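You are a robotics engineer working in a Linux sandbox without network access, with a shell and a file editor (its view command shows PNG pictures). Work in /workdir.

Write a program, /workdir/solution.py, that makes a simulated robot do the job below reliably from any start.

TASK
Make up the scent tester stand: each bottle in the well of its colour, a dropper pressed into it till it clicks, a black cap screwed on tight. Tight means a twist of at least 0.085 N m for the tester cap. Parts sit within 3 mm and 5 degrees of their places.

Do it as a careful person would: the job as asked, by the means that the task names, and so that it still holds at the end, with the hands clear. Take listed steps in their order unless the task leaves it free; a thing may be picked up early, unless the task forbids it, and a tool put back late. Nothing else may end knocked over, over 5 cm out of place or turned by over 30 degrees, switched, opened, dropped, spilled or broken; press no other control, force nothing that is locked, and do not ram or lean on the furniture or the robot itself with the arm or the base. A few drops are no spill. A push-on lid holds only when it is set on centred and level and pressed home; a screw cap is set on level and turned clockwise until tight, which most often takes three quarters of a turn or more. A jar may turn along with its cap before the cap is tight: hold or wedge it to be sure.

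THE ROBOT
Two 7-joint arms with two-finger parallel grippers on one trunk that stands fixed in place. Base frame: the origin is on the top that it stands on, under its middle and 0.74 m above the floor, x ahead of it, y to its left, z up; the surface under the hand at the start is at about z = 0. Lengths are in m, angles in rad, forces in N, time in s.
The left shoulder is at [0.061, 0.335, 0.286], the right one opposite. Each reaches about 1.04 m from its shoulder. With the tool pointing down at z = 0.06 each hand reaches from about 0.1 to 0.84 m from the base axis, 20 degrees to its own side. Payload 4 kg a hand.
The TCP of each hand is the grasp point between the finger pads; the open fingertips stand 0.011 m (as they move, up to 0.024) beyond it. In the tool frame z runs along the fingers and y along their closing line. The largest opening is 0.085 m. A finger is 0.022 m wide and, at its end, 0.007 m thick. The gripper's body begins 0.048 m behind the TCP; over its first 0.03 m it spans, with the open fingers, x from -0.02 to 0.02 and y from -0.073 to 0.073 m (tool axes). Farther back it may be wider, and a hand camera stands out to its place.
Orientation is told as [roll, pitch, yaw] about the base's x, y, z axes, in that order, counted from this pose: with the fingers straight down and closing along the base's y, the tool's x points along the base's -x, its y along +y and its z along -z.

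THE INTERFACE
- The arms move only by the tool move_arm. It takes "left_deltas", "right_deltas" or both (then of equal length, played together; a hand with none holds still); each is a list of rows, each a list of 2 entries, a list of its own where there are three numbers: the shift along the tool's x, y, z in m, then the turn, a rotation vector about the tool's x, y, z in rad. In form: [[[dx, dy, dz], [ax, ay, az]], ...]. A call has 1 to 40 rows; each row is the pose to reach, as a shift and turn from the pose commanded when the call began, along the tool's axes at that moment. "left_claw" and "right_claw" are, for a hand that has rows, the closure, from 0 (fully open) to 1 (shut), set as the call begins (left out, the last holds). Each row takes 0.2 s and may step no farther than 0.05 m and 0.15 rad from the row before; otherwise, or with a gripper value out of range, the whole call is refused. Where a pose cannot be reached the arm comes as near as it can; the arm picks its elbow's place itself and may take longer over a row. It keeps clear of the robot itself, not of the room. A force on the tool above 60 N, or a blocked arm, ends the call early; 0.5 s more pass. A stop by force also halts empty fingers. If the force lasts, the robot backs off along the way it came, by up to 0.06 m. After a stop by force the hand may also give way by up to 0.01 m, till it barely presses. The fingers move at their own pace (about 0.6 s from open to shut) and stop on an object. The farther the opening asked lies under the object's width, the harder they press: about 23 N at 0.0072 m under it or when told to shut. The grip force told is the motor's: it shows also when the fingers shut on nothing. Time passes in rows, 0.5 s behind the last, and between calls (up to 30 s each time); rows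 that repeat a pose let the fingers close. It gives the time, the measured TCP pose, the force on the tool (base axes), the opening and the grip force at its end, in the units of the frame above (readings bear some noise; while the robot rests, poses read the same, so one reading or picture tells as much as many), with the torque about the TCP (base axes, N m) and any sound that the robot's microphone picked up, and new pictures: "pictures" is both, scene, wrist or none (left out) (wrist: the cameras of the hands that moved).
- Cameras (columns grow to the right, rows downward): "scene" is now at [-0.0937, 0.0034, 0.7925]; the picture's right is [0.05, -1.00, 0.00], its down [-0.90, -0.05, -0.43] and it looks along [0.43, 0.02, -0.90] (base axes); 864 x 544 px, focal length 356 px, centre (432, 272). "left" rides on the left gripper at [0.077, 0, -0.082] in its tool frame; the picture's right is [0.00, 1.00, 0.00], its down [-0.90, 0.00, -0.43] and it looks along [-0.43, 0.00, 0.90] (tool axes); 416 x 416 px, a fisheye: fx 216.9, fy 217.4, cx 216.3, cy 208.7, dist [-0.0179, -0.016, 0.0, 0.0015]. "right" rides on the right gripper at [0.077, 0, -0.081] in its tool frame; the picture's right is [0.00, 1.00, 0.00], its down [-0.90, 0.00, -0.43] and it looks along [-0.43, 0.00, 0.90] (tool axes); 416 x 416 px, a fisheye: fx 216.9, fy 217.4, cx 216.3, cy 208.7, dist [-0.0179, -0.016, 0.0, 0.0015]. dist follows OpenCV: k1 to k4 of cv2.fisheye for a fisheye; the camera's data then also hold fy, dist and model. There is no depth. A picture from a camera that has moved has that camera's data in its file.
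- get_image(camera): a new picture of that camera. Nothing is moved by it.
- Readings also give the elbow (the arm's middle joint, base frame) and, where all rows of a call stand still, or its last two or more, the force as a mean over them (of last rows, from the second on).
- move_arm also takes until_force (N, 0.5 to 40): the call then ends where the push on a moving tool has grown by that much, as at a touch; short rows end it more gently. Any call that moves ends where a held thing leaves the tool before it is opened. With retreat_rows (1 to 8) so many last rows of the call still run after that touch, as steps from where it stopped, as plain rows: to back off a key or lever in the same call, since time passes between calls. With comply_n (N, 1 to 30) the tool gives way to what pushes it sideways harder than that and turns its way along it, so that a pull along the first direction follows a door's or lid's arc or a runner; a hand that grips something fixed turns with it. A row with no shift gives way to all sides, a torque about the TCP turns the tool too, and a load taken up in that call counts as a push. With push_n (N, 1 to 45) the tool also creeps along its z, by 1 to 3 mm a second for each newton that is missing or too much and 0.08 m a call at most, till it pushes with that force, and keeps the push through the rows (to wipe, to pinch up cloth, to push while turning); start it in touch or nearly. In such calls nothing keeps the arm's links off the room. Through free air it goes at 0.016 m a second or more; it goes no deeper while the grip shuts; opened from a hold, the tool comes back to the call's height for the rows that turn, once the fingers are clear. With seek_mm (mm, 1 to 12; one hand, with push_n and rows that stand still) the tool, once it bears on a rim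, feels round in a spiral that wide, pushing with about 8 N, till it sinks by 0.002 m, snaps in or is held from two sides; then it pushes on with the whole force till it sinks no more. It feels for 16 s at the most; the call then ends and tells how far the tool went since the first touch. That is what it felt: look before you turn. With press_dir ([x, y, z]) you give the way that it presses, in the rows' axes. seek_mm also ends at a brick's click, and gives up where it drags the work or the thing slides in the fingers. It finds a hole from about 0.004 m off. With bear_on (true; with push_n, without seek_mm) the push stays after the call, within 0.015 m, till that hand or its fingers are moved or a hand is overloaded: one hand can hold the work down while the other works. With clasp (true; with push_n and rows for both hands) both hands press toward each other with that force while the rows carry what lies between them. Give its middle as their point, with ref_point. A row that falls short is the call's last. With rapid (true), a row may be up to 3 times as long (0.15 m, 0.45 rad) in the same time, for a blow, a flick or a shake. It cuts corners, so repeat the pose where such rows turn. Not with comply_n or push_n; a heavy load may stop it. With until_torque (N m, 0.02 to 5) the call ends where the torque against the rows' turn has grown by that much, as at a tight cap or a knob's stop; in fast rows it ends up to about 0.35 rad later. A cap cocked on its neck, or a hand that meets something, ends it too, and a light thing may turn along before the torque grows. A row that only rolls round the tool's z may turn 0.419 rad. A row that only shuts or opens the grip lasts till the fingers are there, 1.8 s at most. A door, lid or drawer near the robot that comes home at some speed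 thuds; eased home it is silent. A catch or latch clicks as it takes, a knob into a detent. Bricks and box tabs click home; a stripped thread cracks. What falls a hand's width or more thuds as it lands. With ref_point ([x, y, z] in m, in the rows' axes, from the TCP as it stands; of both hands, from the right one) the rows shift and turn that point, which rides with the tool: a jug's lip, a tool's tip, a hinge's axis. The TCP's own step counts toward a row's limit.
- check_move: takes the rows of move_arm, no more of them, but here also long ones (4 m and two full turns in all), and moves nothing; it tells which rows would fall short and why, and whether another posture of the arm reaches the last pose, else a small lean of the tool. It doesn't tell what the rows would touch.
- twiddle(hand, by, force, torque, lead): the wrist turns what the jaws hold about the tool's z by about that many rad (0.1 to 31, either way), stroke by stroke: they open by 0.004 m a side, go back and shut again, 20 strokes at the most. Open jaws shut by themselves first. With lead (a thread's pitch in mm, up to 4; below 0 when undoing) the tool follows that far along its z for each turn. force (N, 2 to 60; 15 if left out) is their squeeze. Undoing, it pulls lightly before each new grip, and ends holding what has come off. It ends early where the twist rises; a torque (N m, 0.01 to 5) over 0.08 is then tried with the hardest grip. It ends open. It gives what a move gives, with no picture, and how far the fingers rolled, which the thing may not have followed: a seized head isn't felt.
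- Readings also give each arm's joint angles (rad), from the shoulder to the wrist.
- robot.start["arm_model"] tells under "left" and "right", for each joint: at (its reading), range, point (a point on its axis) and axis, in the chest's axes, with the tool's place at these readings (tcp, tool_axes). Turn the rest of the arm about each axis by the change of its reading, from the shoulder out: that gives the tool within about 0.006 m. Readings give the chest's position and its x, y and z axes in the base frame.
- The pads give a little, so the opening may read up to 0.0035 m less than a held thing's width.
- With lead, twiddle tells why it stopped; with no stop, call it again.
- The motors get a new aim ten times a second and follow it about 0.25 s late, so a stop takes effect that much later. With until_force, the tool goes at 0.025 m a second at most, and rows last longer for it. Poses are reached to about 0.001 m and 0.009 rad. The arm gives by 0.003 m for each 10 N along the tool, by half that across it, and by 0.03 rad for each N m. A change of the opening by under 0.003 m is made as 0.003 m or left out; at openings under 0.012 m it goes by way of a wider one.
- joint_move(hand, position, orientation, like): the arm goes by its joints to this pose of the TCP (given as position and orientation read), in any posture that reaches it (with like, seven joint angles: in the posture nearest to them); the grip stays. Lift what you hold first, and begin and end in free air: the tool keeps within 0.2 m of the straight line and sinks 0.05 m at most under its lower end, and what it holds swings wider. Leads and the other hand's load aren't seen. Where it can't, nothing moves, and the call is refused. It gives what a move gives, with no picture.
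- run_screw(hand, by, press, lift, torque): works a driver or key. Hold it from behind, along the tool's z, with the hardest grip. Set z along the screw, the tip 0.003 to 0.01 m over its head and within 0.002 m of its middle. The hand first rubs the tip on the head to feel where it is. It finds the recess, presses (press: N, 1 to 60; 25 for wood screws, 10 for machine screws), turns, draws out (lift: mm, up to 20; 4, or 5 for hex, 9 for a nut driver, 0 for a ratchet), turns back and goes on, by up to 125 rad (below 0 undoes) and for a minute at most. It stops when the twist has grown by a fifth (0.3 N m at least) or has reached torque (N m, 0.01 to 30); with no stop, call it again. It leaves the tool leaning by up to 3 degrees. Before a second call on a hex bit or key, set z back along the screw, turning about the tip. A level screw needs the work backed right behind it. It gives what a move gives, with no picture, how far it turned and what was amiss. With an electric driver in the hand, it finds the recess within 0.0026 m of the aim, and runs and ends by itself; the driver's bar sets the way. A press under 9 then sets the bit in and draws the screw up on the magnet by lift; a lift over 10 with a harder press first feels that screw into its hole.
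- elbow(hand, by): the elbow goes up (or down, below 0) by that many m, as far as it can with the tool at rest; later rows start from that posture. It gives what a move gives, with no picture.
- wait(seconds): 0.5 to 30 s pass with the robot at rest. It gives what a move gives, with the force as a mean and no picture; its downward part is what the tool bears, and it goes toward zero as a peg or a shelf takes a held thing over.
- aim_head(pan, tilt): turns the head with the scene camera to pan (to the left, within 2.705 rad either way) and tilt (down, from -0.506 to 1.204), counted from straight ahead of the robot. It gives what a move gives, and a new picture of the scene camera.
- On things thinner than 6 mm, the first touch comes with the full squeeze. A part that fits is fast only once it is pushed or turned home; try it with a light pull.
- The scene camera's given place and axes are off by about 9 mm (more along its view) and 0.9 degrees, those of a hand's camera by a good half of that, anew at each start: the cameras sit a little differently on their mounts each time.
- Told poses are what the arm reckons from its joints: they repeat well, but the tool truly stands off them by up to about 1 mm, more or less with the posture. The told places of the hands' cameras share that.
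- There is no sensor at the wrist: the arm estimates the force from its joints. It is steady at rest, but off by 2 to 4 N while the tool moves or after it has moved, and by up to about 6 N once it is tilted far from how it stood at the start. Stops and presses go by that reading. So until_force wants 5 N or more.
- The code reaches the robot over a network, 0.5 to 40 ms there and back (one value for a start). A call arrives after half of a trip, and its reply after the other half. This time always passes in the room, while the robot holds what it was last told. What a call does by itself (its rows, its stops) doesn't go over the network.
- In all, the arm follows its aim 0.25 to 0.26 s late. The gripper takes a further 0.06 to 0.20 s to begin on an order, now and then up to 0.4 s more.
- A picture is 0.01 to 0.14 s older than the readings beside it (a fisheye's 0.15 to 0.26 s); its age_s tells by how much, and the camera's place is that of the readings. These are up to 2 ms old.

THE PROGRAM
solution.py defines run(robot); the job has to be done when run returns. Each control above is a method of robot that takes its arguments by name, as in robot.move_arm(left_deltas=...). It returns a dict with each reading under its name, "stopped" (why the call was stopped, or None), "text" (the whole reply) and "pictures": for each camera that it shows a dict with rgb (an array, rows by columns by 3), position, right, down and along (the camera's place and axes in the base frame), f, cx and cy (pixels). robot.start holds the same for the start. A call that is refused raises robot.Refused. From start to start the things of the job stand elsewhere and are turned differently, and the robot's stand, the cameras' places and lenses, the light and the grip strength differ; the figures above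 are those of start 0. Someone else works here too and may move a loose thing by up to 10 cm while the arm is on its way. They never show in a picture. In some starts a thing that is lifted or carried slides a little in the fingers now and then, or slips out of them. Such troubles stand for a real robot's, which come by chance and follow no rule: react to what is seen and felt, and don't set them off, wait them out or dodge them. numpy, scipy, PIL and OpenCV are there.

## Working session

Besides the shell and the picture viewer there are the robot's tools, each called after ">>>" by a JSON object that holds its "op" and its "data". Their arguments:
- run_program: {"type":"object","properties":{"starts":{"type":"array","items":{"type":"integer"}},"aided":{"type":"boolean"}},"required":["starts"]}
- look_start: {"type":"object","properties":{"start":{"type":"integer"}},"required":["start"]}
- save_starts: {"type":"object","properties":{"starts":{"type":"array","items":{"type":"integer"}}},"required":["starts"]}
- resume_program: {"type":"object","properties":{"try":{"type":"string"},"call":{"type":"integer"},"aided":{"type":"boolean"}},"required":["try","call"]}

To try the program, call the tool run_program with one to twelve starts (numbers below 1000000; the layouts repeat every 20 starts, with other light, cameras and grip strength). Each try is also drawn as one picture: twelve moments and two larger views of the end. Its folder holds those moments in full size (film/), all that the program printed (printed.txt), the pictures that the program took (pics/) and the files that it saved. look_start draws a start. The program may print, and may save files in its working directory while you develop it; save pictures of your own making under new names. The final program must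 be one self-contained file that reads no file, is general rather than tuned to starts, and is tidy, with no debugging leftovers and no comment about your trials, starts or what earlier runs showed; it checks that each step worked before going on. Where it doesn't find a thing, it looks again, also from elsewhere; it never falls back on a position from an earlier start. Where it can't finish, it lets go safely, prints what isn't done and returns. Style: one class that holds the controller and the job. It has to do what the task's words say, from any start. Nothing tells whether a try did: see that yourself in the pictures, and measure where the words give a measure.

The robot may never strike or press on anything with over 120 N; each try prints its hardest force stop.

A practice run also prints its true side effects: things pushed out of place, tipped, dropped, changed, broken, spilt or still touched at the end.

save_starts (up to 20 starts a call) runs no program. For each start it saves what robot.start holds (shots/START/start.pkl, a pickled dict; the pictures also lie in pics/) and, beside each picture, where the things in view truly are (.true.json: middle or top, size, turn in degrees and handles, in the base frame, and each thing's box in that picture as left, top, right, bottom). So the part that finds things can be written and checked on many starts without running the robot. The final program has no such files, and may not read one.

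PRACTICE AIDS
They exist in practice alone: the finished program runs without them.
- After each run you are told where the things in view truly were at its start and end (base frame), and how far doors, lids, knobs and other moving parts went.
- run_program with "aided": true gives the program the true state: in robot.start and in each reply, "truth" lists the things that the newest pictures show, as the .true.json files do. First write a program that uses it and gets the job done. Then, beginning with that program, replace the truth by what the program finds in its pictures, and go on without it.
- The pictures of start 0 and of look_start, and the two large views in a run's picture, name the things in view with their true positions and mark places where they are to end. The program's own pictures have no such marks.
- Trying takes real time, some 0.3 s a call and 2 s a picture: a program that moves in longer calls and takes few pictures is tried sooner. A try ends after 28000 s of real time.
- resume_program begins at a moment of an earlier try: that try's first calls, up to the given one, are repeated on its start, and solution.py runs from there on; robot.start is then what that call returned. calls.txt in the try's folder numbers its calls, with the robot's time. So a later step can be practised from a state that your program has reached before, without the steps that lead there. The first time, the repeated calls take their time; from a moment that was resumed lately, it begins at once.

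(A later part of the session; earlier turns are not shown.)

```bash
cd /workdir && cat src/b_optics.py
```

```text
def project(view, points):
    """The pixels at which points of the base frame show."""
    local = (np.asarray(points) - view.pose[:3, 3]) @ view.pose[:3, :3]
    if view.dist is None:
        return local[..., :2] / np.maximum(local[..., 2:], 1e-3) * view.focal + view.centre
    radius = norm(local[..., :2], axis=-1, keepdims=True) + 1e-12
    angle = np.minimum(np.arctan2(radius, local[..., 2:]), 1.5)
    return local[..., :2] / radius * angle * np.polyval(view.dist, angle ** 2) * view.focal + view.centre


def sample(image, pixels):
    """The image's values at any array of pixels; zero outside of it."""
    flatter = np.asarray(pixels, np.float32).reshape(-1, 2)
    padded = np.vstack([flatter, np.zeros((1024 - len(flatter) % 1024, 2), np.float32)]).reshape(-1, 1024, 2)
    values = cv2.remap(image, padded, None, cv2.INTER_LINEAR).reshape(-1, *image.shape[2:])
    return values[:len(flatter)].reshape(pixels.shape[:-1] + image.shape[2:])


def plane_grid(xs, ys, z):
    return np.stack(np.broadcast_arrays(xs[:, None], ys[None, :], z), -1)


def blur(image, sigma):
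    return cv2.GaussianBlur(image, (0, 0), sigma)


def spread(image, rows, columns):
    return cv2.dilate(image, np.ones((rows, columns), np.uint8))


def edge_field(rgb):
    """How clearly an edge runs through each pixel and which way, as a vector of the doubled angle."""
    down, right = np.gradient(blur(rgb, 0.7), axis=(0, 1))
    field = np.dstack([(right ** 2 - down ** 2).mean(2), 2 * (right * down).mean(2)])
    slope = np.sqrt(norm(field, axis=2)) + 1e-6
    field /= (slope * (blur(slope, 2.5) + 1.5))[..., None]
    return field - blur(field, 5)


def line(start, end, spacing):
    """An edge: points along it, each with the piece of it that the point stands for."""
    count = int(norm(end - start) / spacing) + 1
    piece = np.tile((end - start) / count, (count, 1))
    return np.c_[start + piece * (np.arange(count)[:, None] + 0.5), piece]


def polygon(corners, spacing):
    return np.vstack([line(start, end, spacing) for start, end in zip(corners, np.roll(corners, -1, 0))])


def rectangle(middle, half, spacing):
    return polygon(np.array([(1, 1, 0), (-1, 1, 0), (-1, -1, 0), (1, -1, 0)]) * (*half[:2], 0) + middle, spacing)


def circle(height, radius, spacing):
    angles = np.linspace(0, 2 * np.pi, int(2 * np.pi * radius / spacing) + 2)[1:]
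    x, y, step = radius * np.cos(angles), radius * np.sin(angles), angles[0]
    return np.c_[x, y, np.full_like(x, height), -y * step, x * step, 0 * x]


@cache
def rims(kind):
    """The edges of a part's solids that do not depend on where it is seen from."""
    spacing, edges = PARTS[kind].half[0] / 6, []
    for is_round, low, high, half in PARTS[kind].solids:
        for height in (low, high):
            edges.append(circle(height, half, spacing) if is_round else rectangle(height * Z, (half, half), spacing))
        for x, y in () if is_round else product((-half, half), repeat=2):
            edges.append(line(np.array((x, y, low)), np.array((x, y, high)), spacing))
    return np.vstack(edges)


@cache
def bottle_marks(quarter):
    """The mouth of a bottle, or the label and its name field on one of the four sides."""
    if quarter is None:
        return circle(PARTS['bottle'].solids[-1][2], LABEL.bore, 0.002)
    face = turn(quarter * np.pi / 2 * Z)
    return np.vstack([polygon(moved(face, [(0.015, -half, low), (0.015, half, low), (0.015, half, high),
                                           (0.015, -half, high)]), 0.003) for half, low, high in LABEL.fields])


def cast(kind, eye, sights):
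    """How far along rays from the eye a part is met, and its normals there; all in the part's axes."""
    depth, normals = np.full(len(sights), np.inf), np.zeros_like(sights)
    for is_round, low, high, half in PARTS[kind].solids:
        crossings = (np.array([[(-half, -half, low)], [(half, half, high)]]) - eye) / (sights + 1e-12)
        near, far = crossings.min(0), crossings.max(0)
        if is_round:
            slant = (sights[:, :2] ** 2).sum(1, keepdims=True) + 1e-12
            middle = -sights[:, :2] @ eye[:2, None] / slant
            root = np.sqrt(np.maximum(middle ** 2 - (eye[:2] @ eye[:2] - half ** 2) / slant, 0))
            near[:, :2], far[:, :2] = middle - root, middle + root
        entry = near.max(1)
        hit = (entry < far.min(1) - 0.0007) & (entry < depth)
        depth[hit] = entry[hit]
        normals[hit] = np.where(near[hit, 2:] == entry[hit, None], Z,
                                (eye + sights[hit] * entry[hit, None]) * (1, 1, 0) / half)
    return depth, normals


def outline(kind, view, pose):
    """The edges of a part at this pose that show in the view; creases count for less than its contour."""
    part, eye = PARTS[kind], moved(inv(pose), view.pose[:3, 3])
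    edges = [rims(kind)]
    for (is_round, low, high, half), side in product(part.solids, (-1, 1)):
        if is_round and norm(eye[:2]) > half:
            angle = heading(eye) + side * np.arccos(half / norm(eye[:2]))
            foot = np.array((half * np.cos(angle), half * np.sin(angle), low))
            edges.append(line(foot, foot + (high - low) * Z, part.half[0] / 6))
    edges = np.vstack(edges)
    behind = cast(kind, eye, unit(edges[:, :3] - eye))[0] - norm(edges[:, :3] - eye, axis=1)
    edges[behind < 0.0005, 3:] *= part.crease
    edges = [edges[(behind > -0.0005) & edges[:, 3:].any(1)]]
    if kind == 'bottle':
        facing = unit(eye) @ np.array([X, Y, -X, -Y, Z]).T - np.r_[[0.015] * 4, 0.037] / norm(eye)
        edges += [bottle_marks(quarter) for quarter, slope in zip((0, 1, 2, 3, None), facing) if slope > 0.15]
    return np.vstack(edges)


def drawn(view, pose, edges):
    """Where edges show in the picture: their pixels, their normals and their lengths there."""
    pixels, ends = project(view, moved(pose, [edges[:, :3], edges[:, :3] + edges[:, 3:]]))
    return pixels, unit(ends - pixels)[:, ::-1] * (1, -1), norm(ends - pixels, axis=1)


def response(field, pixels, normals):
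    """How well the picture's edges at these pixels agree with these normals."""
    values, (x, y) = sample(field, pixels), np.moveaxis(normals, -1, 0)
    return values[..., 0] * (x * x - y * y) + values[..., 1] * 2 * x * y


def agreement(view, pose, edges):
    """How well the picture bears the edges out, and what share of them is in sight."""
    pixels, normals, lengths = drawn(view, pose, edges)
    weights = lengths * sample(view.clear, pixels)
    return response(view.edges, pixels, normals) @ weights / (weights.sum() + 1), weights.sum() / lengths.sum()


def matches(view, pose, edges, reach, slide):
    """How far off, along its normal, the picture shows each piece of the edges, and how surely."""
    pixels, normals, lengths = drawn(view, pose, edges)
    shifts = square(slide).reshape(-1, 1, 2)
    start = shifts[(response(view.soft, pixels + shifts, normals) @ lengths).argmax()]
    tried = np.linspace(-reach, reach, 25)[:, None]
    scores = response(view.edges, pixels + start + tried[..., None] * normals, normals)
    misses = tried[(scores * (1 - 0.4 * (tried / reach) ** 2)).argmax(0), 0] + (start * normals).sum(1)
    weights = np.clip(scores.max(0) - 0.2, 0, 1) * np.minimum(lengths, 3) * sample(view.clear, pixels + start)
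    return pixels, normals, misses, weights


def fit(sights, spreads, reaches, slide=0):
    """Finds the numbers, each about within its spread, that lay shapes onto the edges in pictures.

    A sight is a view, a shape (edges, or a kind of part) and a function from the numbers to its pose.
    """
    spreads = np.array(spreads, float)
    numbers = np.zeros(len(spreads))
    for reach in reaches:
        rows = []
        for view, shape, place in sights:
            pose = place(numbers)
            edges = outline(shape, view, pose) if isinstance(shape, str) else shape
            pixels, normals, misses, weights = matches(view, pose, edges, reach, slide)
            nudged = project(view, [moved(place(numbers + step), edges[:, :3]) for step in 1e-6 * np.eye(len(spreads))])
            rows.append(np.c_[misses, weights, ((nudged - pixels) * normals).sum(2).T / 1e-6])
        rows = np.vstack(rows)
        misses, weights, slopes = rows[:, 0], rows[:, 1], rows[:, 2:]
        change, slide = np.zeros(len(spreads)), 0
        for tolerance in reach * np.array([10, 1, 0.5, 0.25, 0.25]):
            pull = slopes.T * weights / (1 + ((misses - slopes @ change) / tolerance) ** 2)
            change = np.linalg.solve(pull @ slopes + np.diag(spreads ** -2), pull @ misses - numbers / spreads ** 2)
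        numbers = numbers + change
    return numbers


def cover(view, blocks, margin=0.0):
    """Marks the pixels that show none of the obstacles."""
    mask = np.ones(view.colour.shape[:2], np.float32)
    cube = np.array(list(product((-1, 0, 1), repeat=3)))
    for row in blocks:
        pieces = np.int32(row[12:15] / 0.04) + 1
        half = row[12:15] / pieces
        for middle in product(*[range(1 - count, count, 2) for count in pieces]):
            corners = (np.unique((cube + middle) * half, axis=0) @ row[:9].reshape(3, 3).T + row[9:12])[:, None]
            points = (corners + unit(cube) * (1.06 * row[15] + margin)).reshape(-1, 3)
            points = points[unit(points - view.pose[:3, 3]) @ view.pose[:3, 2] > 0.15]
            if len(points) > 2:
                cv2.fillConvexPoly(mask, cv2.convexHull(np.int32(project(view, points).round().clip(-3000, 3000))), 0)
    return mask


def rays(view):
    """The direction in which each pixel of a fisheye looks."""
    offsets = (np.dstack(np.indices(view.grey.shape)[::-1]) - view.centre) / view.focal
    angles = np.linspace(0, 1.5, 100)
    angle = np.interp(norm(offsets, axis=2), angles * np.polyval(view.dist, angles ** 2), angles)[..., None]
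    return np.float32(np.dstack([unit(offsets) * np.sin(angle), np.cos(angle)]) @ view.pose[:3, :3].T)


def tones(tone, table):
    """How each pixel's colour differs from that of the bare table around it."""
    for darkest in (0.8, 0.4):
        bare = table * (tone.mean(2) > -darkest) * (np.ptp(tone, axis=2) < darkest / 2)
        small = cv2.resize(np.dstack([tone * bare[..., None], bare]), None, fx=0.25, fy=0.25, interpolation=cv2.INTER_AREA)
        small = cv2.resize(blur(small, 4) + 0.05 * blur(small, 12), tone.shape[1::-1])
        tone = tone - small[..., :3] / (small[..., 3:] + 1e-3)
    return tone


def card_edges():
    """The rim of the instruction card and the lines that are printed on it."""
    half = CARD.width / 2
    return np.vstack([line(np.array((0, -half, z)), np.array((0, half, z)), 0.006) for z in (0, 0.138, 0.267, CARD.height)]
                     + [line(np.array((0, y, 0)), np.array((0, y, 0.267)), 0.006) for y in (-half, -0.067, 0.067, half)])


def top_edges(fixture):
    """The edges on the top of the stand or the board."""
    top = 2 * fixture.half[2]
    return np.vstack([rectangle(top * Z, fixture.half, 0.004)]
                     + [rectangle((*tag, top), (0.024, 0.01), 0.004) for tag in fixture.tags])


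def pad_edges(opening):
    """The light strips on the sides of the finger pads that face the hand's camera."""
    tip = tip_reach(opening) - 0.0044
    strip = np.array([(0.011, opening / 2 + out, tip - back)
                      for out, back in ((0.0018, 0), (0.0065, 0), (0.0065, 0.0337), (0.0018, 0.0337))])
    return np.vstack([polygon(strip * (1, side, 1), 0.0012) for side in (1, -1)])


def peaks(image, least, size):
    """The pixels at which an image has its highest local maxima, highest first."""
    rows, columns = np.nonzero((image >= spread(image, size, size)) & (image > least))
    return np.c_[columns, rows][np.argsort(-image[rows, columns])]


def silhouette(view, kind, pose):
    """Marks the pixels that a part at this pose covers."""
    mask = np.zeros(view.grey.shape, np.float32)
    for is_round, low, high, half in PARTS[kind].solids:
        ends = [circle(z, half, half / 3) if is_round else rectangle(z * Z, (half, half), half / 3) for z in (low, high)]
        cv2.fillConvexPoly(mask, cv2.convexHull(np.int32(project(view, moved(pose, np.vstack(ends)[:, :3])).round())), 1)
    return mask


def square(radius, step=1.0):
    """A square of pixel offsets, rows by columns."""
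    return plane_grid(*[np.arange(-radius, radius + 0.01, step)] * 2, 0)[..., 1::-1]


def showing(view, mask, kind, pose):
    """The share of a part's outline that falls on a mask."""
    pixels, _, lengths = drawn(view, pose, outline(kind, view, pose))
    return sample(mask, pixels) @ lengths / lengths.sum()


def match_edges(view, kind, pose, radius):
    """How well a part's edges fit the picture at best when they are shifted, and that shift."""
    pixels, normals, lengths = drawn(view, pose, outline(kind, view, pose))
    shifts = square(radius, 1.5).reshape(-1, 1, 2)
    scores = response(view.soft, pixels + shifts, normals) @ lengths / lengths.sum()
    return scores.max(), shifts[scores.argmax(), 0]


def match_shading(view, kind, pose, radius):
    """The share of the fine shading that a pale part explains at best, in whatever light, and its shift."""
    eye, pixel = view.pose[:3, 3], project(view, pose[:3, 3])
    size = int(view.focal[0] * 0.016 / norm(pose[:3, 3] - eye)) + 4
    shape = (2 * size + 1, 2 * size + 1, -1)
    depth, normals = cast(kind, moved(inv(pose), eye), sample(view.rays, pixel + square(size)).reshape(-1, 3) @ pose[:3, :3])
    body = np.float32(depth < np.inf).reshape(shape)
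    layers = blur(np.float32(np.dstack([body, normals.reshape(shape), (1 - body) * blur(body, size / 4)[..., None]])), 0.8)
    layers = np.linalg.svd((layers - blur(layers, 1.5)).reshape(-1, 5), full_matrices=False)[0].reshape(shape)
    patch = sample(view.detail, pixel + square(size + radius))
    patch = np.tanh(patch / (2.5 * patch[radius:-radius, radius:-radius].std() + 1e-6))
    explained = sum(cv2.matchTemplate(patch, layer, cv2.TM_CCORR) ** 2 for layer in cv2.split(layers))
    return explained.max() / ((patch[radius // 2:-radius // 2, radius // 2:-radius // 2] ** 2).sum() + 1e-6), square(radius).reshape(-1, 2)[explained.argmax()]


def onto(view, pose, anchor, pixel):
    """The pose, shifted over the table until the point on its axis at the anchor shows at the pixel."""
    eye, sight, point = view.pose[:3, 3], sample(view.rays, pixel.clip(0, len(view.rays) - 1)), moved(pose, anchor * Z)
    return shift((eye + sight * (point[2] - eye[2]) / min(sight[2], -0.1) - point) * (1, 1, 0)) @ pose


def align(view, pose, edges, slide):
    """Fits a large thing on the table to a view, starting from a pose that is off by some pixels."""
    pose = slid(pose, fit([(view, edges, lambda numbers: slid(pose, numbers))], (0.02, 0.02, 0.08), (5, 3, 2, 1.5), slide))
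    score, share = agreement(view, pose, edges)
    return Data(pose=pose, score=score, share=share)


def settle(view, kind, pose, slide=0):
    """Fits a part on the table to a view, starting from a pose that is nearly right."""
    pose = slid(pose, fit([(view, kind, lambda numbers: slid(pose, numbers))], (0.003, 0.003, 0.15), (2.5, 1.5, 1), slide))
    score, share = agreement(view, pose, outline(kind, view, pose))
    tone = view.tone[spread(silhouette(view, kind, pose), 3, 3) * view.clear > 0].mean(1)
    percent, depth = PARTS[kind].shade
    sure = min(share / 0.6, 1) * np.clip(-np.percentile(np.r_[tone, 0], percent) / depth, 0, 1)
    return Data(kind=kind, pose=pose, worth=sure * score / PARTS[kind].score, sure=sure,
                distance=norm(pose[:3, 3] - view.pose[:3, 3]))


def search(view, kind, upright, pixel):
    """Finds the pose on the table at which a part that shows near a pixel fits best."""
    rest, match = upright_pose if upright else lying_pose, match_shading if kind == 'dropper' else match_edges
    turns = (np.pi / 2 if kind == 'bottle' else 0.1) if upright else np.pi if kind == 'cap' else 2 * np.pi
    anchor, radius = 0.025 * (kind == 'bottle'), int(0.011 * view.focal[0] / max(sample(view.range, pixel), 0.08)) + 2
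    poses = [onto(view, rest(kind, 0, 0, yaw), anchor, pixel) for yaw in np.arange(0, turns - 0.01, np.pi / 20)]
    scores, shifts = map(np.array, zip(*[match(view, kind, pose, radius) for pose in poses]))
    tops = [index for index in np.argsort(-scores) if scores[index] >= scores[[index - 1, (index + 1) % len(poses)]].max()]
    best = max((settle(view, kind, onto(view, poses[index], anchor, pixel + shifts[index]))
                for index in tops[:1 if kind == 'dropper' else 3]), key=lambda sighting: sighting.worth)
    if kind == 'dropper':
        rivals = scores[[pose[:3, 2] @ best.pose[:3, 2] < 0.6 for pose in poses]]
        best.worth = (best.worth + best.sure * scores.max() / best.distance / 0.85) / 2
        best.lead = 1 - rivals.max(initial=0) / (scores.max() + 1e-6)
    return best


def tint(view, points):
    """The colour at points of the base frame, as seen against that of the table."""
    return np.median(sample(view.colour, project(view, points)).reshape(-1, 3), axis=0) - view.white


def hue(view, points):
    colour = tint(view, points)
    return colour - colour.mean()


def label_clue(view, pose):
    """The hue of a bottle's label, the longer the better it shows."""
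    clue, field = np.zeros(3), plane_grid(np.linspace(-0.03, -0.012, 5), np.linspace(-0.009, 0.009, 5), 0.015)[..., ::-1]
    for quarter in range(4):
        face = pose @ turn(quarter * np.pi / 2 * Z)
        points = moved(face, field)
        toward = view.pose[:3, 3] - points[2, 2]
        if sample(view.clear, project(view, points)).mean() > 0.9:
            clue += hue(view, points) * max(unit(toward) @ face[:3, 0] - 0.12, 0) / norm(toward)
    return clue


def mouth_clue(view, pose):
    """A vector toward a cap's closed end, which is lighter than its mouth; the longer the surer."""
    eye, (radius, _, long) = moved(inv(pose), view.pose[:3, 3]), PARTS['cap'].half
    end = np.sign(eye[2])
    disc = moved(pose, np.vstack([circle(end * long, ring, 0.002)[:, :3] for ring in (0.002, 0.004, 0.006)]))
    side = moved(pose, [(radius * np.cos(angle), radius * np.sin(angle), z)
                        for angle, z in product(heading(eye) + np.linspace(-0.9, 0.9, 7), np.linspace(-0.012, 0.012, 5))])
    wall = np.percentile(sample(view.grey, project(view, side)), 10) - view.white.mean()
    weight = max((abs(eye[2]) - long) / (eye @ eye) - 0.7, 0) * (sample(view.clear, project(view, disc)).mean() > 0.7)
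    return end * pose[:3, 2] * weight * np.clip(2 * tint(view, disc).mean() - wall + 2.2, -1, 1)


def dark_seeds(view):
    """The middles of dark patches that are large enough for a cap or a bottle's shoulder."""
    dark = cv2.morphologyEx(np.uint8((blur(view.tone.mean(2), 1) < -0.6) * view.free), cv2.MORPH_CLOSE, np.ones((3, 3)))
    return peaks(blur(cv2.distanceTransform(dark, cv2.DIST_L2, 5) * view.range / view.focal[0], 1), 0.005, 9)


def pale_seeds(view):
    """The places at which pale ground shows shading that runs more than one way."""
    pale = cv2.erode(view.pale * view.free, np.ones((7, 7)), borderValue=0)
    fine, coarse = (blur(view.grey * pale, sigma) / (blur(pale, sigma) + 1e-3) for sigma in (1, 2.5))
    down, right = np.array(np.gradient(fine - coarse)) * cv2.erode(pale, np.ones((3, 3)))
    across, along, mixed = (blur(values, 4) for values in (right * right, down * down, right * down))
    weaker = (across + along - np.hypot(across - along, 2 * mixed)) * pale
    return peaks(weaker, 6 * np.median(weaker[pale > 0]), 15)[:12] if pale.any() else []
```

```bash
cd /workdir && cat src/c_motion.py
```

```text
class TesterStand:
    """The controller and the job."""

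    def __init__(self, robot):
        self.robot = robot
        self.state = robot.start
        self.random = np.random.default_rng(0)
        self.arms = {hand: self.arm_model(hand) for hand in HANDS}
        self.held = dict.fromkeys(HANDS)
        self.mounts = {}
        self.corner = self.card = self.stand = self.board = self.tags = None
        self.things = []
        self.last_place = np.array([0.3, 0.0])
        self.failed = []
        self.sounds = ''
        self.trying = None
        self.finished = False
        self.level = [0] * len(WELLS)

    # Kinematics

    def arm_model(self, hand):
        model, chest = self.state['arm_model'][hand], np.array(self.state['chest position'])
        points = np.array(model['point']) + chest
        twists = np.zeros((7, 4, 4))
        for twist, axis, point in zip(twists, unit(np.array(model['axis'])), points):
            twist[:3, :3] = np.cross(np.eye(3), axis)
            twist[:3, 3] = -np.cross(axis, point)
        tool = shift(np.array(model['tcp']) + chest)
        tool[:3, :3] = np.array(model['tool_axes']).T
        side = SIDE[hand]
        return Data(at=np.array(model['at']), points=points, twists=twists, tool=tool,
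                    shoulder=np.r_[points[0, :2], points[1, 2]],
                    signs=np.array([-side, 1, side, 1, side, 1, side]),
                    upper=norm(points[3] - points[1]), fore=norm(points[5] - points[3]),
                    last=norm(tool[:3, 3] - points[5]))

    def forward(self, hand, postures):
        """The tool's poses and the joints' places for a list of postures."""
        arm = self.arms[hand]
        angles = (np.asarray(postures) - arm.at)[:, :, None, None]
        steps = np.eye(4) + np.sin(angles) * arm.twists + (1 - np.cos(angles)) * (arm.twists @ arm.twists)
        chain, joints = np.eye(4), []
        for index, point in enumerate(arm.points):
            chain = chain @ steps[:, index]
            joints.append(chain[:, :3, :3] @ point + chain[:, :3, 3])
        return chain @ arm.tool, np.stack(joints, 1)

    def inverse(self, hand, poses):
        """A posture for each pose and elbow swivel; NaN where the arm cannot take it."""
        arm = self.arms[hand]
        poses = np.repeat(np.asarray(poses), len(SWIVELS), axis=0)
        swivel = np.tile(SWIVELS, len(poses) // len(SWIVELS))[:, None]
        wrist = poses[:, :3, 3] - arm.last * poses[:, :3, 2] - arm.shoulder
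        for _ in range(3):
            span, along = norm(wrist, axis=1, keepdims=True), unit(wrist)
            up = unit(Z - along * along[:, 2:])
            out = np.cos(swivel) * up + np.sin(swivel) * np.cross(along, up)
            cosine = np.clip((arm.upper ** 2 + span ** 2 - arm.fore ** 2) / (2 * arm.upper * span), -1, 0.999)
            upper = cosine * along + np.sqrt(1 - cosine ** 2) * out
            fore = unit(wrist - arm.upper * upper)
            hinge = unit(np.cross(upper, fore))
            first = zyz(np.stack([np.cross(hinge, upper), hinge, upper], -1))
            back = np.abs(first[:, 2]) > np.pi / 2
            first[back] = first[back] * (1, -1, 1) + (np.pi, 0, np.pi)
            elbow = np.arccos(np.clip((upper * fore).sum(1), -1, 1))
            forearm = np.stack([np.cross(hinge, fore), hinge, fore], 1)
            last = zyz(forearm @ poses[:, :3, :3] * (-1, -1, 1))
            postures = wrapped(np.c_[first, elbow, last] * arm.signs)
            miss = poses[:, :3, 3] - self.forward(hand, postures)[0][:, :3, 3]
            wrist = wrist + miss
        postures[(norm(miss, axis=1) > 0.003) | (np.abs(postures) > JOINT_LIMITS).any(1)
                 | (postures[:, 3] < 0.25)] = np.nan
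        return postures.reshape(-1, len(SWIVELS), 7)

    def pose(self, hand):
        pose = shift(self.state[hand + '_position'])
        pose[:3, :3] = Rotation.from_euler('xyz', self.state[hand + '_orientation']).as_matrix()
        return pose @ DOWN

    def posture(self, hand):
        return np.array(self.state[hand + '_joint angles'])

    def width(self, hand):
        return self.state[hand + '_grip_width']

    # Clearance

    def link_balls(self, hand, postures):
        joints = self.forward(hand, postures)[1]
        shoulder, elbow, wrist = joints[:, 1], joints[:, 3], joints[:, 5]
        centres = [shoulder + (elbow - shoulder) * part for part in (0.4, 0.55, 0.7, 0.85, 1)]
        centres += [elbow + (wrist - elbow) * part for part in (0.2, 0.4, 0.6, 0.8, 1)]
        radii = [0.055] * 3 + [0.07, 0.07, 0.06] + [0.05] * 3 + [0.055]
        return np.dstack([np.stack(centres, 1), np.tile(radii, (len(joints), 1))])

    def arm_balls(self, hand, postures):
        tool = placed(self.forward(hand, postures)[0], hand_balls(self.width(hand), self.held[hand]))
        return np.concatenate([self.link_balls(hand, postures), tool], 1)

    def arm_blocks(self, hand):
        return ball_blocks(self.arm_balls(hand, [self.posture(hand)])[0])

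    def columns(self):
        """The columns on which the arms stand."""
        return [row for arm in self.arms.values() for row in (
            block(shift(arm.shoulder), (0, 0, 0), 0.068),
            block(shift(arm.shoulder * (1, 1, 0.5)), (0, 0, arm.shoulder[2] / 2), 0.049))]

    def room(self):
        """The walls, the card, the trunk and the arms' columns."""
        back, left = self.corner
        blocks = [block(shift([back + 0.5, 0, 0]), (0.5, 2, 2)), block(shift([0, left + 0.5, 0]), (2, 0.5, 2)),
                  block(shift([-0.1, 0, 0.5]), (0.11, 0.02, 0.5), 0.02), block(shift(0.0475 * Z), (0.07, 0.028, 0.0475)),
                  block(np.eye(4), (0.02, 0.02, 0.01), 0.03)] + self.columns()
        if self.card is None:
            return blocks + [block(self.card_pose(back - CARD.setback, left - TABLE[1] / 2, 0),
                                   (0.02, 1, CARD.height), 0.01)]
        return blocks + [block(self.card @ shift(CARD.height / 2 * Z), (0, CARD.width / 2, CARD.height / 2), 0.01)]

    @staticmethod
    def card_pose(x, y, yaw):
        return flat(x, y, yaw) @ turn(CARD.lean * Y)

    def seat(self, well, height):
        return self.stand @ shift([*WELLS[well], height])

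    def clutter(self, but_thing=None, but_well=None):
        """The room and all that stands on the table."""
        return (self.room() + self.stand_blocks(but_well) + self.board_blocks()
                + [block(thing.pose, PARTS[thing.kind].half) for thing in self.things if thing is not but_thing])

    def stations(self, hand, poses):
        """The best run of postures through the poses with its cost, or None."""
        runs = self.inverse(hand, poses).transpose(1, 0, 2)
        steps = np.abs(np.diff(runs, axis=1, prepend=runs[:, :1])).max((1, 2))
        usable = steps < 1.5
        if not usable.any():
            return None
        runs = runs[usable]
        clear = gaps(self.link_balls(hand, runs.reshape(-1, 7)), self.room()).reshape(len(runs), -1).min(1)
        slack = (JOINT_LIMITS - np.abs(runs)).min((1, 2))
        cost = (0.4 * np.abs(SWIVELS[usable]) + 0.08 * np.abs(runs[:, 0] - self.posture(hand)).max(1)
                + 8 * np.maximum(0.08 - clear, 0) + 1.5 * np.maximum(0.3 - slack, 0)
                + np.maximum(0.7 - runs[:, :, 3].min(1), 0) + np.where(clear > 0.005, 0, np.inf))
        best = cost.argmin()
        return Data(hand=hand, poses=poses, postures=runs[best], cost=cost[best]) if cost[best] < np.inf else None

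    # Motion

    def command(self, control, **arguments):
        """Calls the robot, and notices a thing that has left the fingers."""
        self.state = getattr(self.robot, control)(**arguments)
        self.sounds += str(self.state.get('heard', ''))
        for hand in HANDS:
            held = self.held[hand]
            if held is not None and self.width(hand) < 0.6 * held.width:
                self.held[hand] = None
                raise RuntimeError(f'the {held.kind} slipped out of the {hand} hand')
        return self.state

    def rows(self, hand, poses, pace=0.035, spin=0.14):
        start = last = self.pose(hand)
        rows = []
        for pose in poses:
            offset, rotation = between(last, pose)
            count = int(max(norm(offset) / pace, norm(rotation) / spin)) + 1
            for part in np.arange(1, count + 1) / count:
                step = between(start, last @ shift(offset * part) @ turn(rotation * part))
                rows.append([vector.tolist() for vector in step])
            last = pose
        return rows

    def glide(self, hand, *poses, **options):
        """Moves the tool along straight lines; tells whether it was stopped."""
        return self.command('move_arm', **{hand + '_deltas': self.rows(hand, poses)}, **options)['stopped']

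    def reach(self, hand, *poses, **options):
        """Moves the tool along straight lines that have to be free."""
        stopped = self.glide(hand, *poses, **options)
        offset, rotation = between(self.pose(hand), poses[-1])
        if norm(offset) > 0.004 or norm(rotation) > 0.04:
            raise RuntimeError(f'the {hand} hand fell short: {stopped}')

    def press(self, hand, force, rows=5, **options):
        return self.command('move_arm', **{hand + '_deltas': [STILL] * rows}, push_n=force, **options)

    def set_opening(self, hand, opening):
        if opening == 0 or abs(opening - self.width(hand)) > 0.002:
            self.command('move_arm', **{hand + '_deltas': [STILL], hand + '_claw': max(0, 1 - opening / WIDEST)})
        return self.width(hand)

    def let_go(self, hand, opening):
        self.held[hand] = None
        self.set_opening(hand, opening)

    def rise(self, hand):
        """Draws the hand straight up to where it can travel."""
        pose = self.pose(hand)
        if pose[2, 3] < TRAVEL_HEIGHT - 0.025:
            self.glide(hand, shift((TRAVEL_HEIGHT - pose[2, 3]) * Z) @ pose)

    def route(self, hand, goal):
        """Postures that lead to the goal clear of everything, or None."""
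        start = self.posture(hand)
        blocks = self.room() + self.arm_blocks(OTHER[hand]) + [block(np.eye(4), (2, 2, TRAVEL_FLOOR))]
        needed = np.minimum(gaps(self.arm_balls(hand, [start, goal]), blocks).min() - 0.002, 0.005)

        def free(first, last):
            count = int(np.abs(last - first).max() / 0.1) + 2
            return all(gaps(self.arm_balls(hand, part), blocks).min() > needed
                       for part in np.array_split(np.linspace(first, last, count), count // 8 + 1))

        if free(start, goal):
            return [goal]
        noise = self.random.normal(size=(300, 7)) * (0.3, 0.25, 0.2, 0.3, 0.2, 0.3, 0) - (0, 0.2, 0, 0, 0, 0, 0)
        vias = np.clip(start + (goal - start) * self.random.random((300, 7)) + noise, -JOINT_LIMITS, JOINT_LIMITS)
        vias = vias[np.argsort(norm(vias - start, axis=1) + norm(vias - goal, axis=1))]
        return next(([via, goal] for via in vias if free(via, via) and free(start, via) and free(via, goal)), None)

    def swing(self, hand, route, pose=None):
        """Follows a route by the joints, in legs short enough to be taken directly."""
        legs = []
        for first, last in zip([self.posture(hand)] + route, route):
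            legs += list(np.linspace(first, last, int(np.abs(last - first).max() / 2) + 2)[1:])
        poses = list(self.forward(hand, legs)[0])
        if pose is not None:
            poses[-1] = pose
        for posture, target in zip(legs, poses):
            orientation = Rotation.from_matrix((target @ DOWN)[:3, :3]).as_euler('xyz')
            reply = self.command('joint_move', hand=hand, position=target[:3, 3].tolist(),
                                 orientation=orientation.tolist(), like=posture.tolist())
            if reply['stopped']:
                raise RuntimeError(f'the {hand} arm was stopped on its way: {reply["stopped"]}')

    def park(self, hand):
        """Raises the arm out of the way of the other arm and of the head's camera."""
        posture = np.r_[np.array([0.3 * SIDE[hand], -0.25, 0, 1.35, 0, 1.5]) * self.arms[hand].signs[:6],
                        np.clip(self.posture(hand)[6], -2.6, 2.6)]
        if np.abs(posture - self.posture(hand)).max() > 0.15:
            self.rise(hand)
            route = self.route(hand, posture)
            if route is None:
                raise RuntimeError(f'the {hand} arm has no way to its parking place')
            self.swing(hand, route)

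    def travel(self, run, meeting=False):
        """Takes an arm to the first pose of a run; the other arm makes room for the whole run."""
        hand, other = run.hand, OTHER[run.hand]
        self.rise(hand)
        crowded = not meeting and gaps(self.arm_balls(hand, run.postures), self.arm_blocks(other)).min() < 0.06
        route = None if crowded else self.route(hand, run.postures[0])
        if route is None and not meeting:
            self.park(other)
            route = self.route(hand, run.postures[0])
        if route is None:
            raise RuntimeError(f'the {hand} arm finds no free way')
        self.swing(hand, route, run.poses[0])

    def can_reach(self, hand, *poses):
        reply = self.robot.check_move(**{hand + '_deltas': self.rows(hand, poses)})
        return 'fall short' not in reply['text']
```

```bash
cd /workdir && cat src/d_vision.py
```

```text
    # Seeing

    def look(self, camera):
        """A new picture, taken at rest."""
        self.command('wait', seconds=0.5)
        return self.shade(self.view(camera, self.robot.get_image(camera=camera)['pictures'][camera]))

    def view(self, camera, picture):
        """A picture with its camera, its edges, and which of its pixels show more than the robot."""
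        told = shift(picture['position'])
        told[:3, :3] = Rotation.from_matrix(np.array([picture[axis] for axis in ('right', 'down', 'along')]).T).as_matrix()
        rgb = np.asarray(picture['rgb'], np.float32)
        view = Data(camera=camera, pose=told, colour=np.log(rgb + 8), edges=edge_field(rgb), dist=None,
                    focal=np.array([picture['f'], picture.get('fy', picture['f'])]),
                    centre=np.array([picture['cx'], picture['cy']]))
        view.grey, view.clear = view.colour.mean(2), 1
        if camera in HANDS:
            view.tool, view.opening = self.pose(camera), self.width(camera)
            view.pose = view.tool @ self.mounts.setdefault(camera, inv(view.tool) @ told)
            view.dist = np.r_[picture['dist'][::-1], 1]
            view.clear = rays(view) @ view.pose[:3, 2] > 0.52
        view.clear = view.clear * cover(view, self.robot_blocks(camera))
        view.soft = blur(view.edges * view.clear[..., None], 1.2)
        return view

    def robot_blocks(self, camera):
        """The parts of the robot that may stand in a camera's way."""
        blocks = []
        for hand in HANDS:
            balls = np.vstack([finger_balls(self.width(hand)), body_balls(self.width(hand))])
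            balls = placed([self.pose(hand)], balls[balls[:, 2] > -0.085] if hand == camera else balls)[0]
            if hand != camera:
                balls = np.vstack([balls, self.link_balls(hand, [self.posture(hand)])[0] + (0, 0, 0, 0.008)])
            blocks += ball_blocks(balls)
        return blocks + self.columns()

    def find_table(self, view):
        """Finds the table's far left corner, behind which the walls stand."""
        step = 0.005
        xs, ys = np.arange(-0.3, 1, step), np.arange(-0.85, 1, step)
        pixels = project(view, plane_grid(xs, ys, 0))
        grey = sample(blur(view.grey, 1), pixels)
        clear = cv2.erode(sample(view.clear, pixels), np.ones((5, 5))) > 0.99

        def far_edge(axis, places, part):
            edge = np.minimum(np.abs(np.gradient(grey, axis=axis)) / 0.04, 1) * clear
            edge, seen = np.moveaxis(edge, axis, 0)[:, part], np.moveaxis(clear, axis, 0)[:, part]
            profile = spread(edge, 3, 1).sum(1) / (seen.sum(1) + 20)
            size = round(TABLE[axis] / step)
            return places[size + (profile[size:] * spread(profile, 13, 1)[:-size, 0]).argmax()]

        left = far_edge(1, ys, np.abs(xs - 0.3) < 0.35)
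        self.corner = (far_edge(0, xs, np.abs(np.abs(ys - left + TABLE[1] / 2) - 0.44) < 0.14), left)

    def find_card(self, view):
        """Finds the instruction card by its edges and the lines that are printed on it."""
        half, height = CARD.width / 2, CARD.height
        across = np.array([(0, y, z) for y in np.linspace(-half, half, 30) for z in (0, 0.008, 0.138, 0.267)])
        upward = np.array([(0, y, z) for y in (-half, -0.067, 0.067, half) for z in np.linspace(0.01, 0.26, 30)])
        slopes = [np.minimum(np.abs(np.gradient(blur(view.grey, 0.7), axis=axis)) / 0.03, 1) for axis in (0, 1)]
        level, plumb = (blur(np.maximum(slopes[axis] - slopes[1 - axis], 0) * view.clear, 1.5) for axis in (0, 1))
        back, left = self.corner
        offsets = plane_grid(back - CARD.setback + np.arange(-0.06, 0.06, 0.005),
                             left - TABLE[1] / 2 + np.arange(-0.25, 0.25, 0.005), 0).reshape(-1, 1, 3)
        best = 0
        for yaw in np.arange(-0.16, 0.17, 0.02):
            pose = self.card_pose(0, 0, yaw)
            score = (sample(level, project(view, moved(pose, across) + offsets)).mean(1)
                     + sample(plumb, project(view, moved(pose, upward) + offsets)).mean(1))
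            if score.max() > best:
                best, self.card = score.max(), shift(offsets[score.argmax(), 0]) @ pose

    def shade(self, view):
        """Marks where a hand's view shows the table, and how it differs from a bare table."""
        view.pose = view.tool @ self.mounts[view.camera]
        view.rays, eye = rays(view), view.pose[:3, 3]
        view.range = np.float32(eye[2] / np.maximum(-view.rays[..., 2], 1e-3))
        ground = eye[:2] + view.rays[..., :2] * view.range[..., None]
        on_table = (np.abs(ground - self.corner + np.array(TABLE) / 2) < np.array(TABLE) / 2 - 0.035).all(2)
        behind = block(self.card @ turn(-CARD.lean * Y) @ shift(0.14 * X), (0.12, CARD.width / 2, 0), 0.012)
        view.table = view.clear * on_table * cover(view, self.room()[2:] + [behind])
        view.white = np.median(view.colour[view.table > 0 if view.table.any() else view.clear > 0], axis=0)
        view.tone = tones(view.colour - view.white, view.table)
        view.pale = np.float32((view.tone.mean(2) > -0.75) & (np.ptp(view.tone, axis=2) < 0.3))
        pale = cv2.erode(view.pale * view.clear, np.ones((5, 5)))
        view.detail = (view.grey - blur(view.grey * pale, 1.5) / (blur(pale, 1.5) + 1e-3)) * pale
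        return view

    def locate(self, fixture, views):
        """Searches the views for the stand or the board; gives its pose, or None."""
        step, edges = 0.004, top_edges(fixture)
        grid = plane_grid(*[edge - np.arange(0, size, step)[::-1] for edge, size in zip(self.corner, TABLE)],
                          2 * fixture.half[2])
        total, weight = 0, 1e-3
        for view in views:
            seen = view.table * (1 if fixture is STAND else cover(view, self.stand_blocks(), 0.008))
            pixels = project(view, grid)
            trust = sample(seen, pixels) * (0.3 / norm(grid - view.pose[:3, 3], axis=2)) ** 6
            total = total + trust * (sample(norm(view.tone, axis=2), pixels).clip(0, 0.5) - 0.25)
            weight = weight + trust
        beyond = (np.abs(plane_grid(*[step * np.arange(-45, 46)] * 2, 0)) - fixture.half).max(2)
        pattern = np.float32(beyond < 0) - 0.5 * ((beyond > 0.006) & (beyond < 0.018))
        gains = np.array([cv2.filter2D(total / weight, -1, cv2.warpAffine(
            pattern, cv2.getRotationMatrix2D((45, 45), degrees, 1), pattern.shape), borderType=cv2.BORDER_CONSTANT)
                          for degrees in range(0, 180, 3)])
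        index, row, column = np.unravel_index(gains.argmax(), gains.shape)
        pose = flat(*grid[row, column, :2], np.radians(3 * index))
        views = sorted(views, key=lambda view: 2 * norm(view.pose[:3, 3] - pose[:3, 3]) - agreement(view, pose, edges)[1])
        best = max((align(view, pose @ turn(angle * Z), edges, 14) for view, angle in product(views[:2], (0, np.pi))),
                   key=lambda found: found.score * found.share)
        return best.pose if best.score * best.share > 0.3 else None

    def stand_blocks(self, but_well=None):
        """The stand and what has been set into it."""
        blocks = [block(self.stand @ shift(STAND.half[2] * Z), STAND.half)]
        for well, level in enumerate(self.level):
            if level and well != but_well:
                blocks += [block(self.seat(well, 0.0335), (0.015, 0.015, 0.0335)),
                           block(self.seat(well, 0.07), (0.007, 0.007, PARTS[KINDS[level - 1]].top - 0.076), 0.006)]
        return blocks

    def board_blocks(self):
        return [] if self.board is None else [block(self.board @ shift(BOARD.half[2] * Z), BOARD.half)]

    def held_blocks(self):
        return [block(self.pose(hand) @ held.offset, PARTS[held.kind].half)
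                for hand, held in self.held.items() if held is not None]

    def calibrate(self, hand, views):
        """Finds how the hand's camera truly sits on its mount, from views of the stand and the fingers."""
        def sight(view, edges, pose, loose):
            return view, edges, lambda numbers: (view.pose @ inv(nudge(numbers)) @ inv(view.pose)
                                                 @ pose @ flat(*numbers[6:] * loose))

        for slide, fingers in ((18, False), (3, True)):
            sights = [sight(view, top_edges(STAND), self.stand, 1) for view in views]
            for view in views if fingers else ():
                unmasked = Data(**vars(view) | {'clear': np.ones_like(view.clear), 'soft': blur(view.edges, 1.2)})
                sights.append(sight(unmasked, pad_edges(view.opening), view.tool, 0))
            numbers = fit(sights, [0.008] * 3 + [0.015] * 3 + [0.02] * 3, (4, 3, 2, 1.5), slide)
            scores = [agreement(view, place(numbers), edges)[0] for view, edges, place in sights]
            self.mounts[hand], self.stand = self.mounts[hand] @ nudge(numbers), self.stand @ flat(*numbers[6:])
            for view in views:
                view.pose = view.tool @ self.mounts[hand]
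        if not views or np.median(scores[:len(views)]) < 0.6:
            raise RuntimeError(f'the {hand} camera does not show the stand where it should be')

    def look_at(self, target, height, hands=HANDS, roll=None):
        """A picture of a place on the table from a hand's camera, as a list that is empty if none gets there."""
        run = self.viewpoint(target, height, hands, roll)
        if run is None:
            return []
        self.attempt(run)
        if self.held[run.hand] is None:
            self.set_opening(run.hand, WIDEST)
        return [self.look(run.hand)]

    def get_bearings(self):
        """Finds the walls, the card and the stand, tunes the hands' cameras and maps the table."""
        view = self.view('scene', self.command('aim_head', pan=0.0, tilt=1.12)['pictures']['scene'])
        self.find_table(view)
        self.find_card(view)
        middle = self.corner[1] - TABLE[1] / 2
        spots = [(0.42, 0.34), (0.17, 0.36), (0.4, 0), (0.17, 0), (0.17, -0.36), (0.42, -0.34)]
        views = [view for x, y in spots for view in self.look_at((x, middle + y), 0.25)]
        self.stand = self.locate(STAND, views)
        if self.stand is None:
            raise RuntimeError('the stand was not found')
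        for hand in HANDS:
            way = -np.sign(self.posture(hand)[6])
            close = [view for roll, height in ((-2.2, 0.23), (-0.8, 0.16), (0.8, 0.23), (2.2, 0.16))
                     for view in self.look_at(self.stand[:2, 3], height, [hand], way * roll)]
            self.calibrate(hand, close)
            views += close
        self.take_stock(views)

    def take_stock(self, views):
        """Reads the card's place, the board's, the wells' colours and the loose things from the views."""
        cards = [align(self.shade(view), self.card, card_edges(), 20) for view in views[:6]]
        card = max(cards, key=lambda found: found.score * found.share)
        self.card = card.pose if card.score * card.share > 0.15 else self.card
        views = [self.shade(view) for view in views]
        self.board = self.locate(BOARD, views)
        views.sort(key=lambda view: agreement(view, self.stand, top_edges(STAND))[1])
        field = plane_grid(np.linspace(-0.021, 0.021, 9), np.linspace(-0.008, 0.008, 5), 2 * STAND.half[2])
        self.tags = unit(np.median([[hue(view, moved(self.stand, field + (*tag, 0))) for tag in TAGS]
                                    for view in views[-3:]], axis=0))
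        for view in views:
            self.map_table(view)

    def survey(self, kind):
        """Searches the table from near by until a thing of the kind turns up."""
        middle = self.corner[1] - TABLE[1] / 2
        spots = np.array(list(product((0.1, 0.29, 0.48), middle + np.arange(-2, 3) * 0.22)))
        spots += self.random.uniform(-0.04, 0.04, 2)
        for spot in [self.last_place, *spots[np.argsort(norm(spots - self.last_place, axis=1))]]:
            for view in self.look_at(spot, 0.18):
                self.map_table(view)
            if any(thing.kind == kind and self.open_wells(thing) for thing in self.things):
                return

    def forget(self, thing):
        self.things = [other for other in self.things if other is not thing]

    def note(self, view, sighting, thing):
        """Enters a sighting of a thing, and takes its pixels out of the view."""
        kind, pose = sighting.kind, sighting.pose
        if kind == 'bottle':
            thing.clues = thing.clues + label_clue(view, pose)
            thing.well = self.well_for(thing.clues)
        elif kind == 'cap':
            thing.clues = thing.clues + mouth_clue(view, pose)
            pose = pose @ turn(np.pi * X) if pose[:3, 2] @ thing.clues < 0 else pose
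        else:
            thing.clues = thing.clues / 2 + pose[:3, 2] * sighting.lead / sighting.distance ** 2
            pose = settle(view, kind, thing.pose).pose if unit(thing.clues) @ pose[:3, 2] < 0.7 else pose
        if sighting.distance < max(thing.distance, 0.3):
            thing.pose, thing.distance = pose, sighting.distance
        self.things = [other for other in self.things if other is not thing and gaps(
            np.r_[other.pose[:3, 3], 0.002], [block(pose, PARTS[kind].half)]) > 0] + [thing]
        rest = 1 - silhouette(view, kind, pose)
        view.free = view.free * cv2.erode(rest, np.ones((5, 5)))
        view.clear, view.detail = view.clear * rest, view.detail * cv2.erode(rest, np.ones((5, 5)))
        view.seen.append(thing)

    def well_for(self, colour):
        return int((self.tags @ colour).argmax()) if norm(colour) > 0.1 else None

    def review(self, view, thing):
        """Looks whether a known thing is still where it was."""
        kind, distance = thing.kind, norm(thing.pose[:3, 3] - view.pose[:3, 3])
        if (distance > SIGHT or not among(thing, self.things) or among(thing, view.seen)
                or showing(view, view.clear, kind, thing.pose) < 0.6):
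            return
        if kind == 'dropper':
            sighting = search(view, kind, is_upright(thing.pose), project(view, thing.pose[:3, 3]))
        else:
            sighting = settle(view, kind, thing.pose, int(view.focal[0] * 0.006 / distance))
        if sighting.worth > PARTS[kind].least[0]:
            self.note(view, sighting, thing)
        elif distance < max(1.1 * thing.distance, 0.3) and showing(view, view.free, kind, thing.pose) > 0.9:
            self.forget(thing)

    def discover(self, view, pixel, kinds):
        """Tries what could stand or lie at a pixel, and enters the best fit if it is good."""
        if not sample(view.free, pixel):
            return
        sightings = [search(view, kind, upright, pixel) for kind, upright in product(kinds, (False, True))]
        for sighting in sightings:
            sighting.worth *= 1 if is_upright(sighting.pose) == (sighting.kind == 'bottle') else 0.85
        best = max(sightings, key=lambda sighting: sighting.worth)
        kind, pose = best.kind, best.pose
        known = [thing for thing in self.things if thing.kind == kind and norm(thing.pose[:3, 3] - pose[:3, 3]) < 0.011]
        if (best.worth > PARTS[kind].least[0 if known else 1] and best.distance < SIGHT
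                and showing(view, view.free, kind, pose) > (0.85 if kind == 'dropper' else 0.65)):
            self.note(view, best, known[0] if known else self.new_thing(kind, pose))

    def new_thing(self, kind, pose, clues=np.zeros(3)):
        return Data(kind=kind, pose=pose, distance=np.inf, clues=clues, well=self.well_for(clues))

    def map_table(self, view):
        """Brings the list of loose things up to date with a view; gives those that it shows."""
        view.seen = []
        view.free = (view.table * (view.range < SIGHT + 0.04) * cv2.erode(view.clear, np.ones((9, 9)), borderValue=0)
                     * cover(view, self.stand_blocks() + self.board_blocks() + self.held_blocks(), 0.002))
        things = sorted(self.things, key=lambda thing: norm(thing.pose[:3, 3] - view.pose[:3, 3]))
        for thing in things:
            if thing.kind != 'dropper':
                self.review(view, thing)
        for pixel in dark_seeds(view):
            self.discover(view, pixel, ('bottle', 'cap'))
        for pixel in pale_seeds(view):
            self.discover(view, pixel, ('dropper',))
        for thing in things:
            if thing.kind == 'dropper':
                self.review(view, thing)
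        return view.seen

    def check_held(self, hand, views):
        """Finds how the thing sits between the fingers; gives its pose as the last view shows it."""
        held, tool = self.held[hand], self.pose(hand)

        def place(view):
            return lambda numbers: (shift(numbers[3:] * (view.camera != hand)) @ tool
                                    @ shift(held.offset[:3, 3] + (numbers[0], 0, numbers[1]))
                                    @ turn(numbers[2] * Y) @ shift(-held.offset[:3, 3]) @ held.offset)

        spreads = np.array((0.002, 0.004, 0.08, 0.001, 0.001, 0.001))
        tried = np.array(list(product(np.arange(-4, 5) * 0.001, np.arange(-5, 6) * 0.0015, (-0.15, 0, 0.15), [0], [0], [0])))
        scores = -0.01 * ((tried / spreads) ** 2).sum(1)
        for view in views:
            edges = outline(held.kind, view, tool @ held.offset)
            for index, numbers in enumerate(tried):
                pixels, normals, lengths = drawn(view, place(view)(numbers), edges)
                scores[index] += response(view.soft, pixels, normals) @ lengths / lengths.sum()
        start = tried[scores.argmax()]
        numbers = start + fit([(view, held.kind, lambda numbers, view=view: place(view)(start + numbers))
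                               for view in views], spreads / 2, (2.5, 1.5, 1))
        poses = [place(view)(numbers) for view in views]
        self.debug = numbers, [agreement(view, pose, outline(held.kind, view, pose)) for view, pose in zip(views, poses)]
        held.offset = inv(tool) @ poses[0]
        return poses[-1]
```

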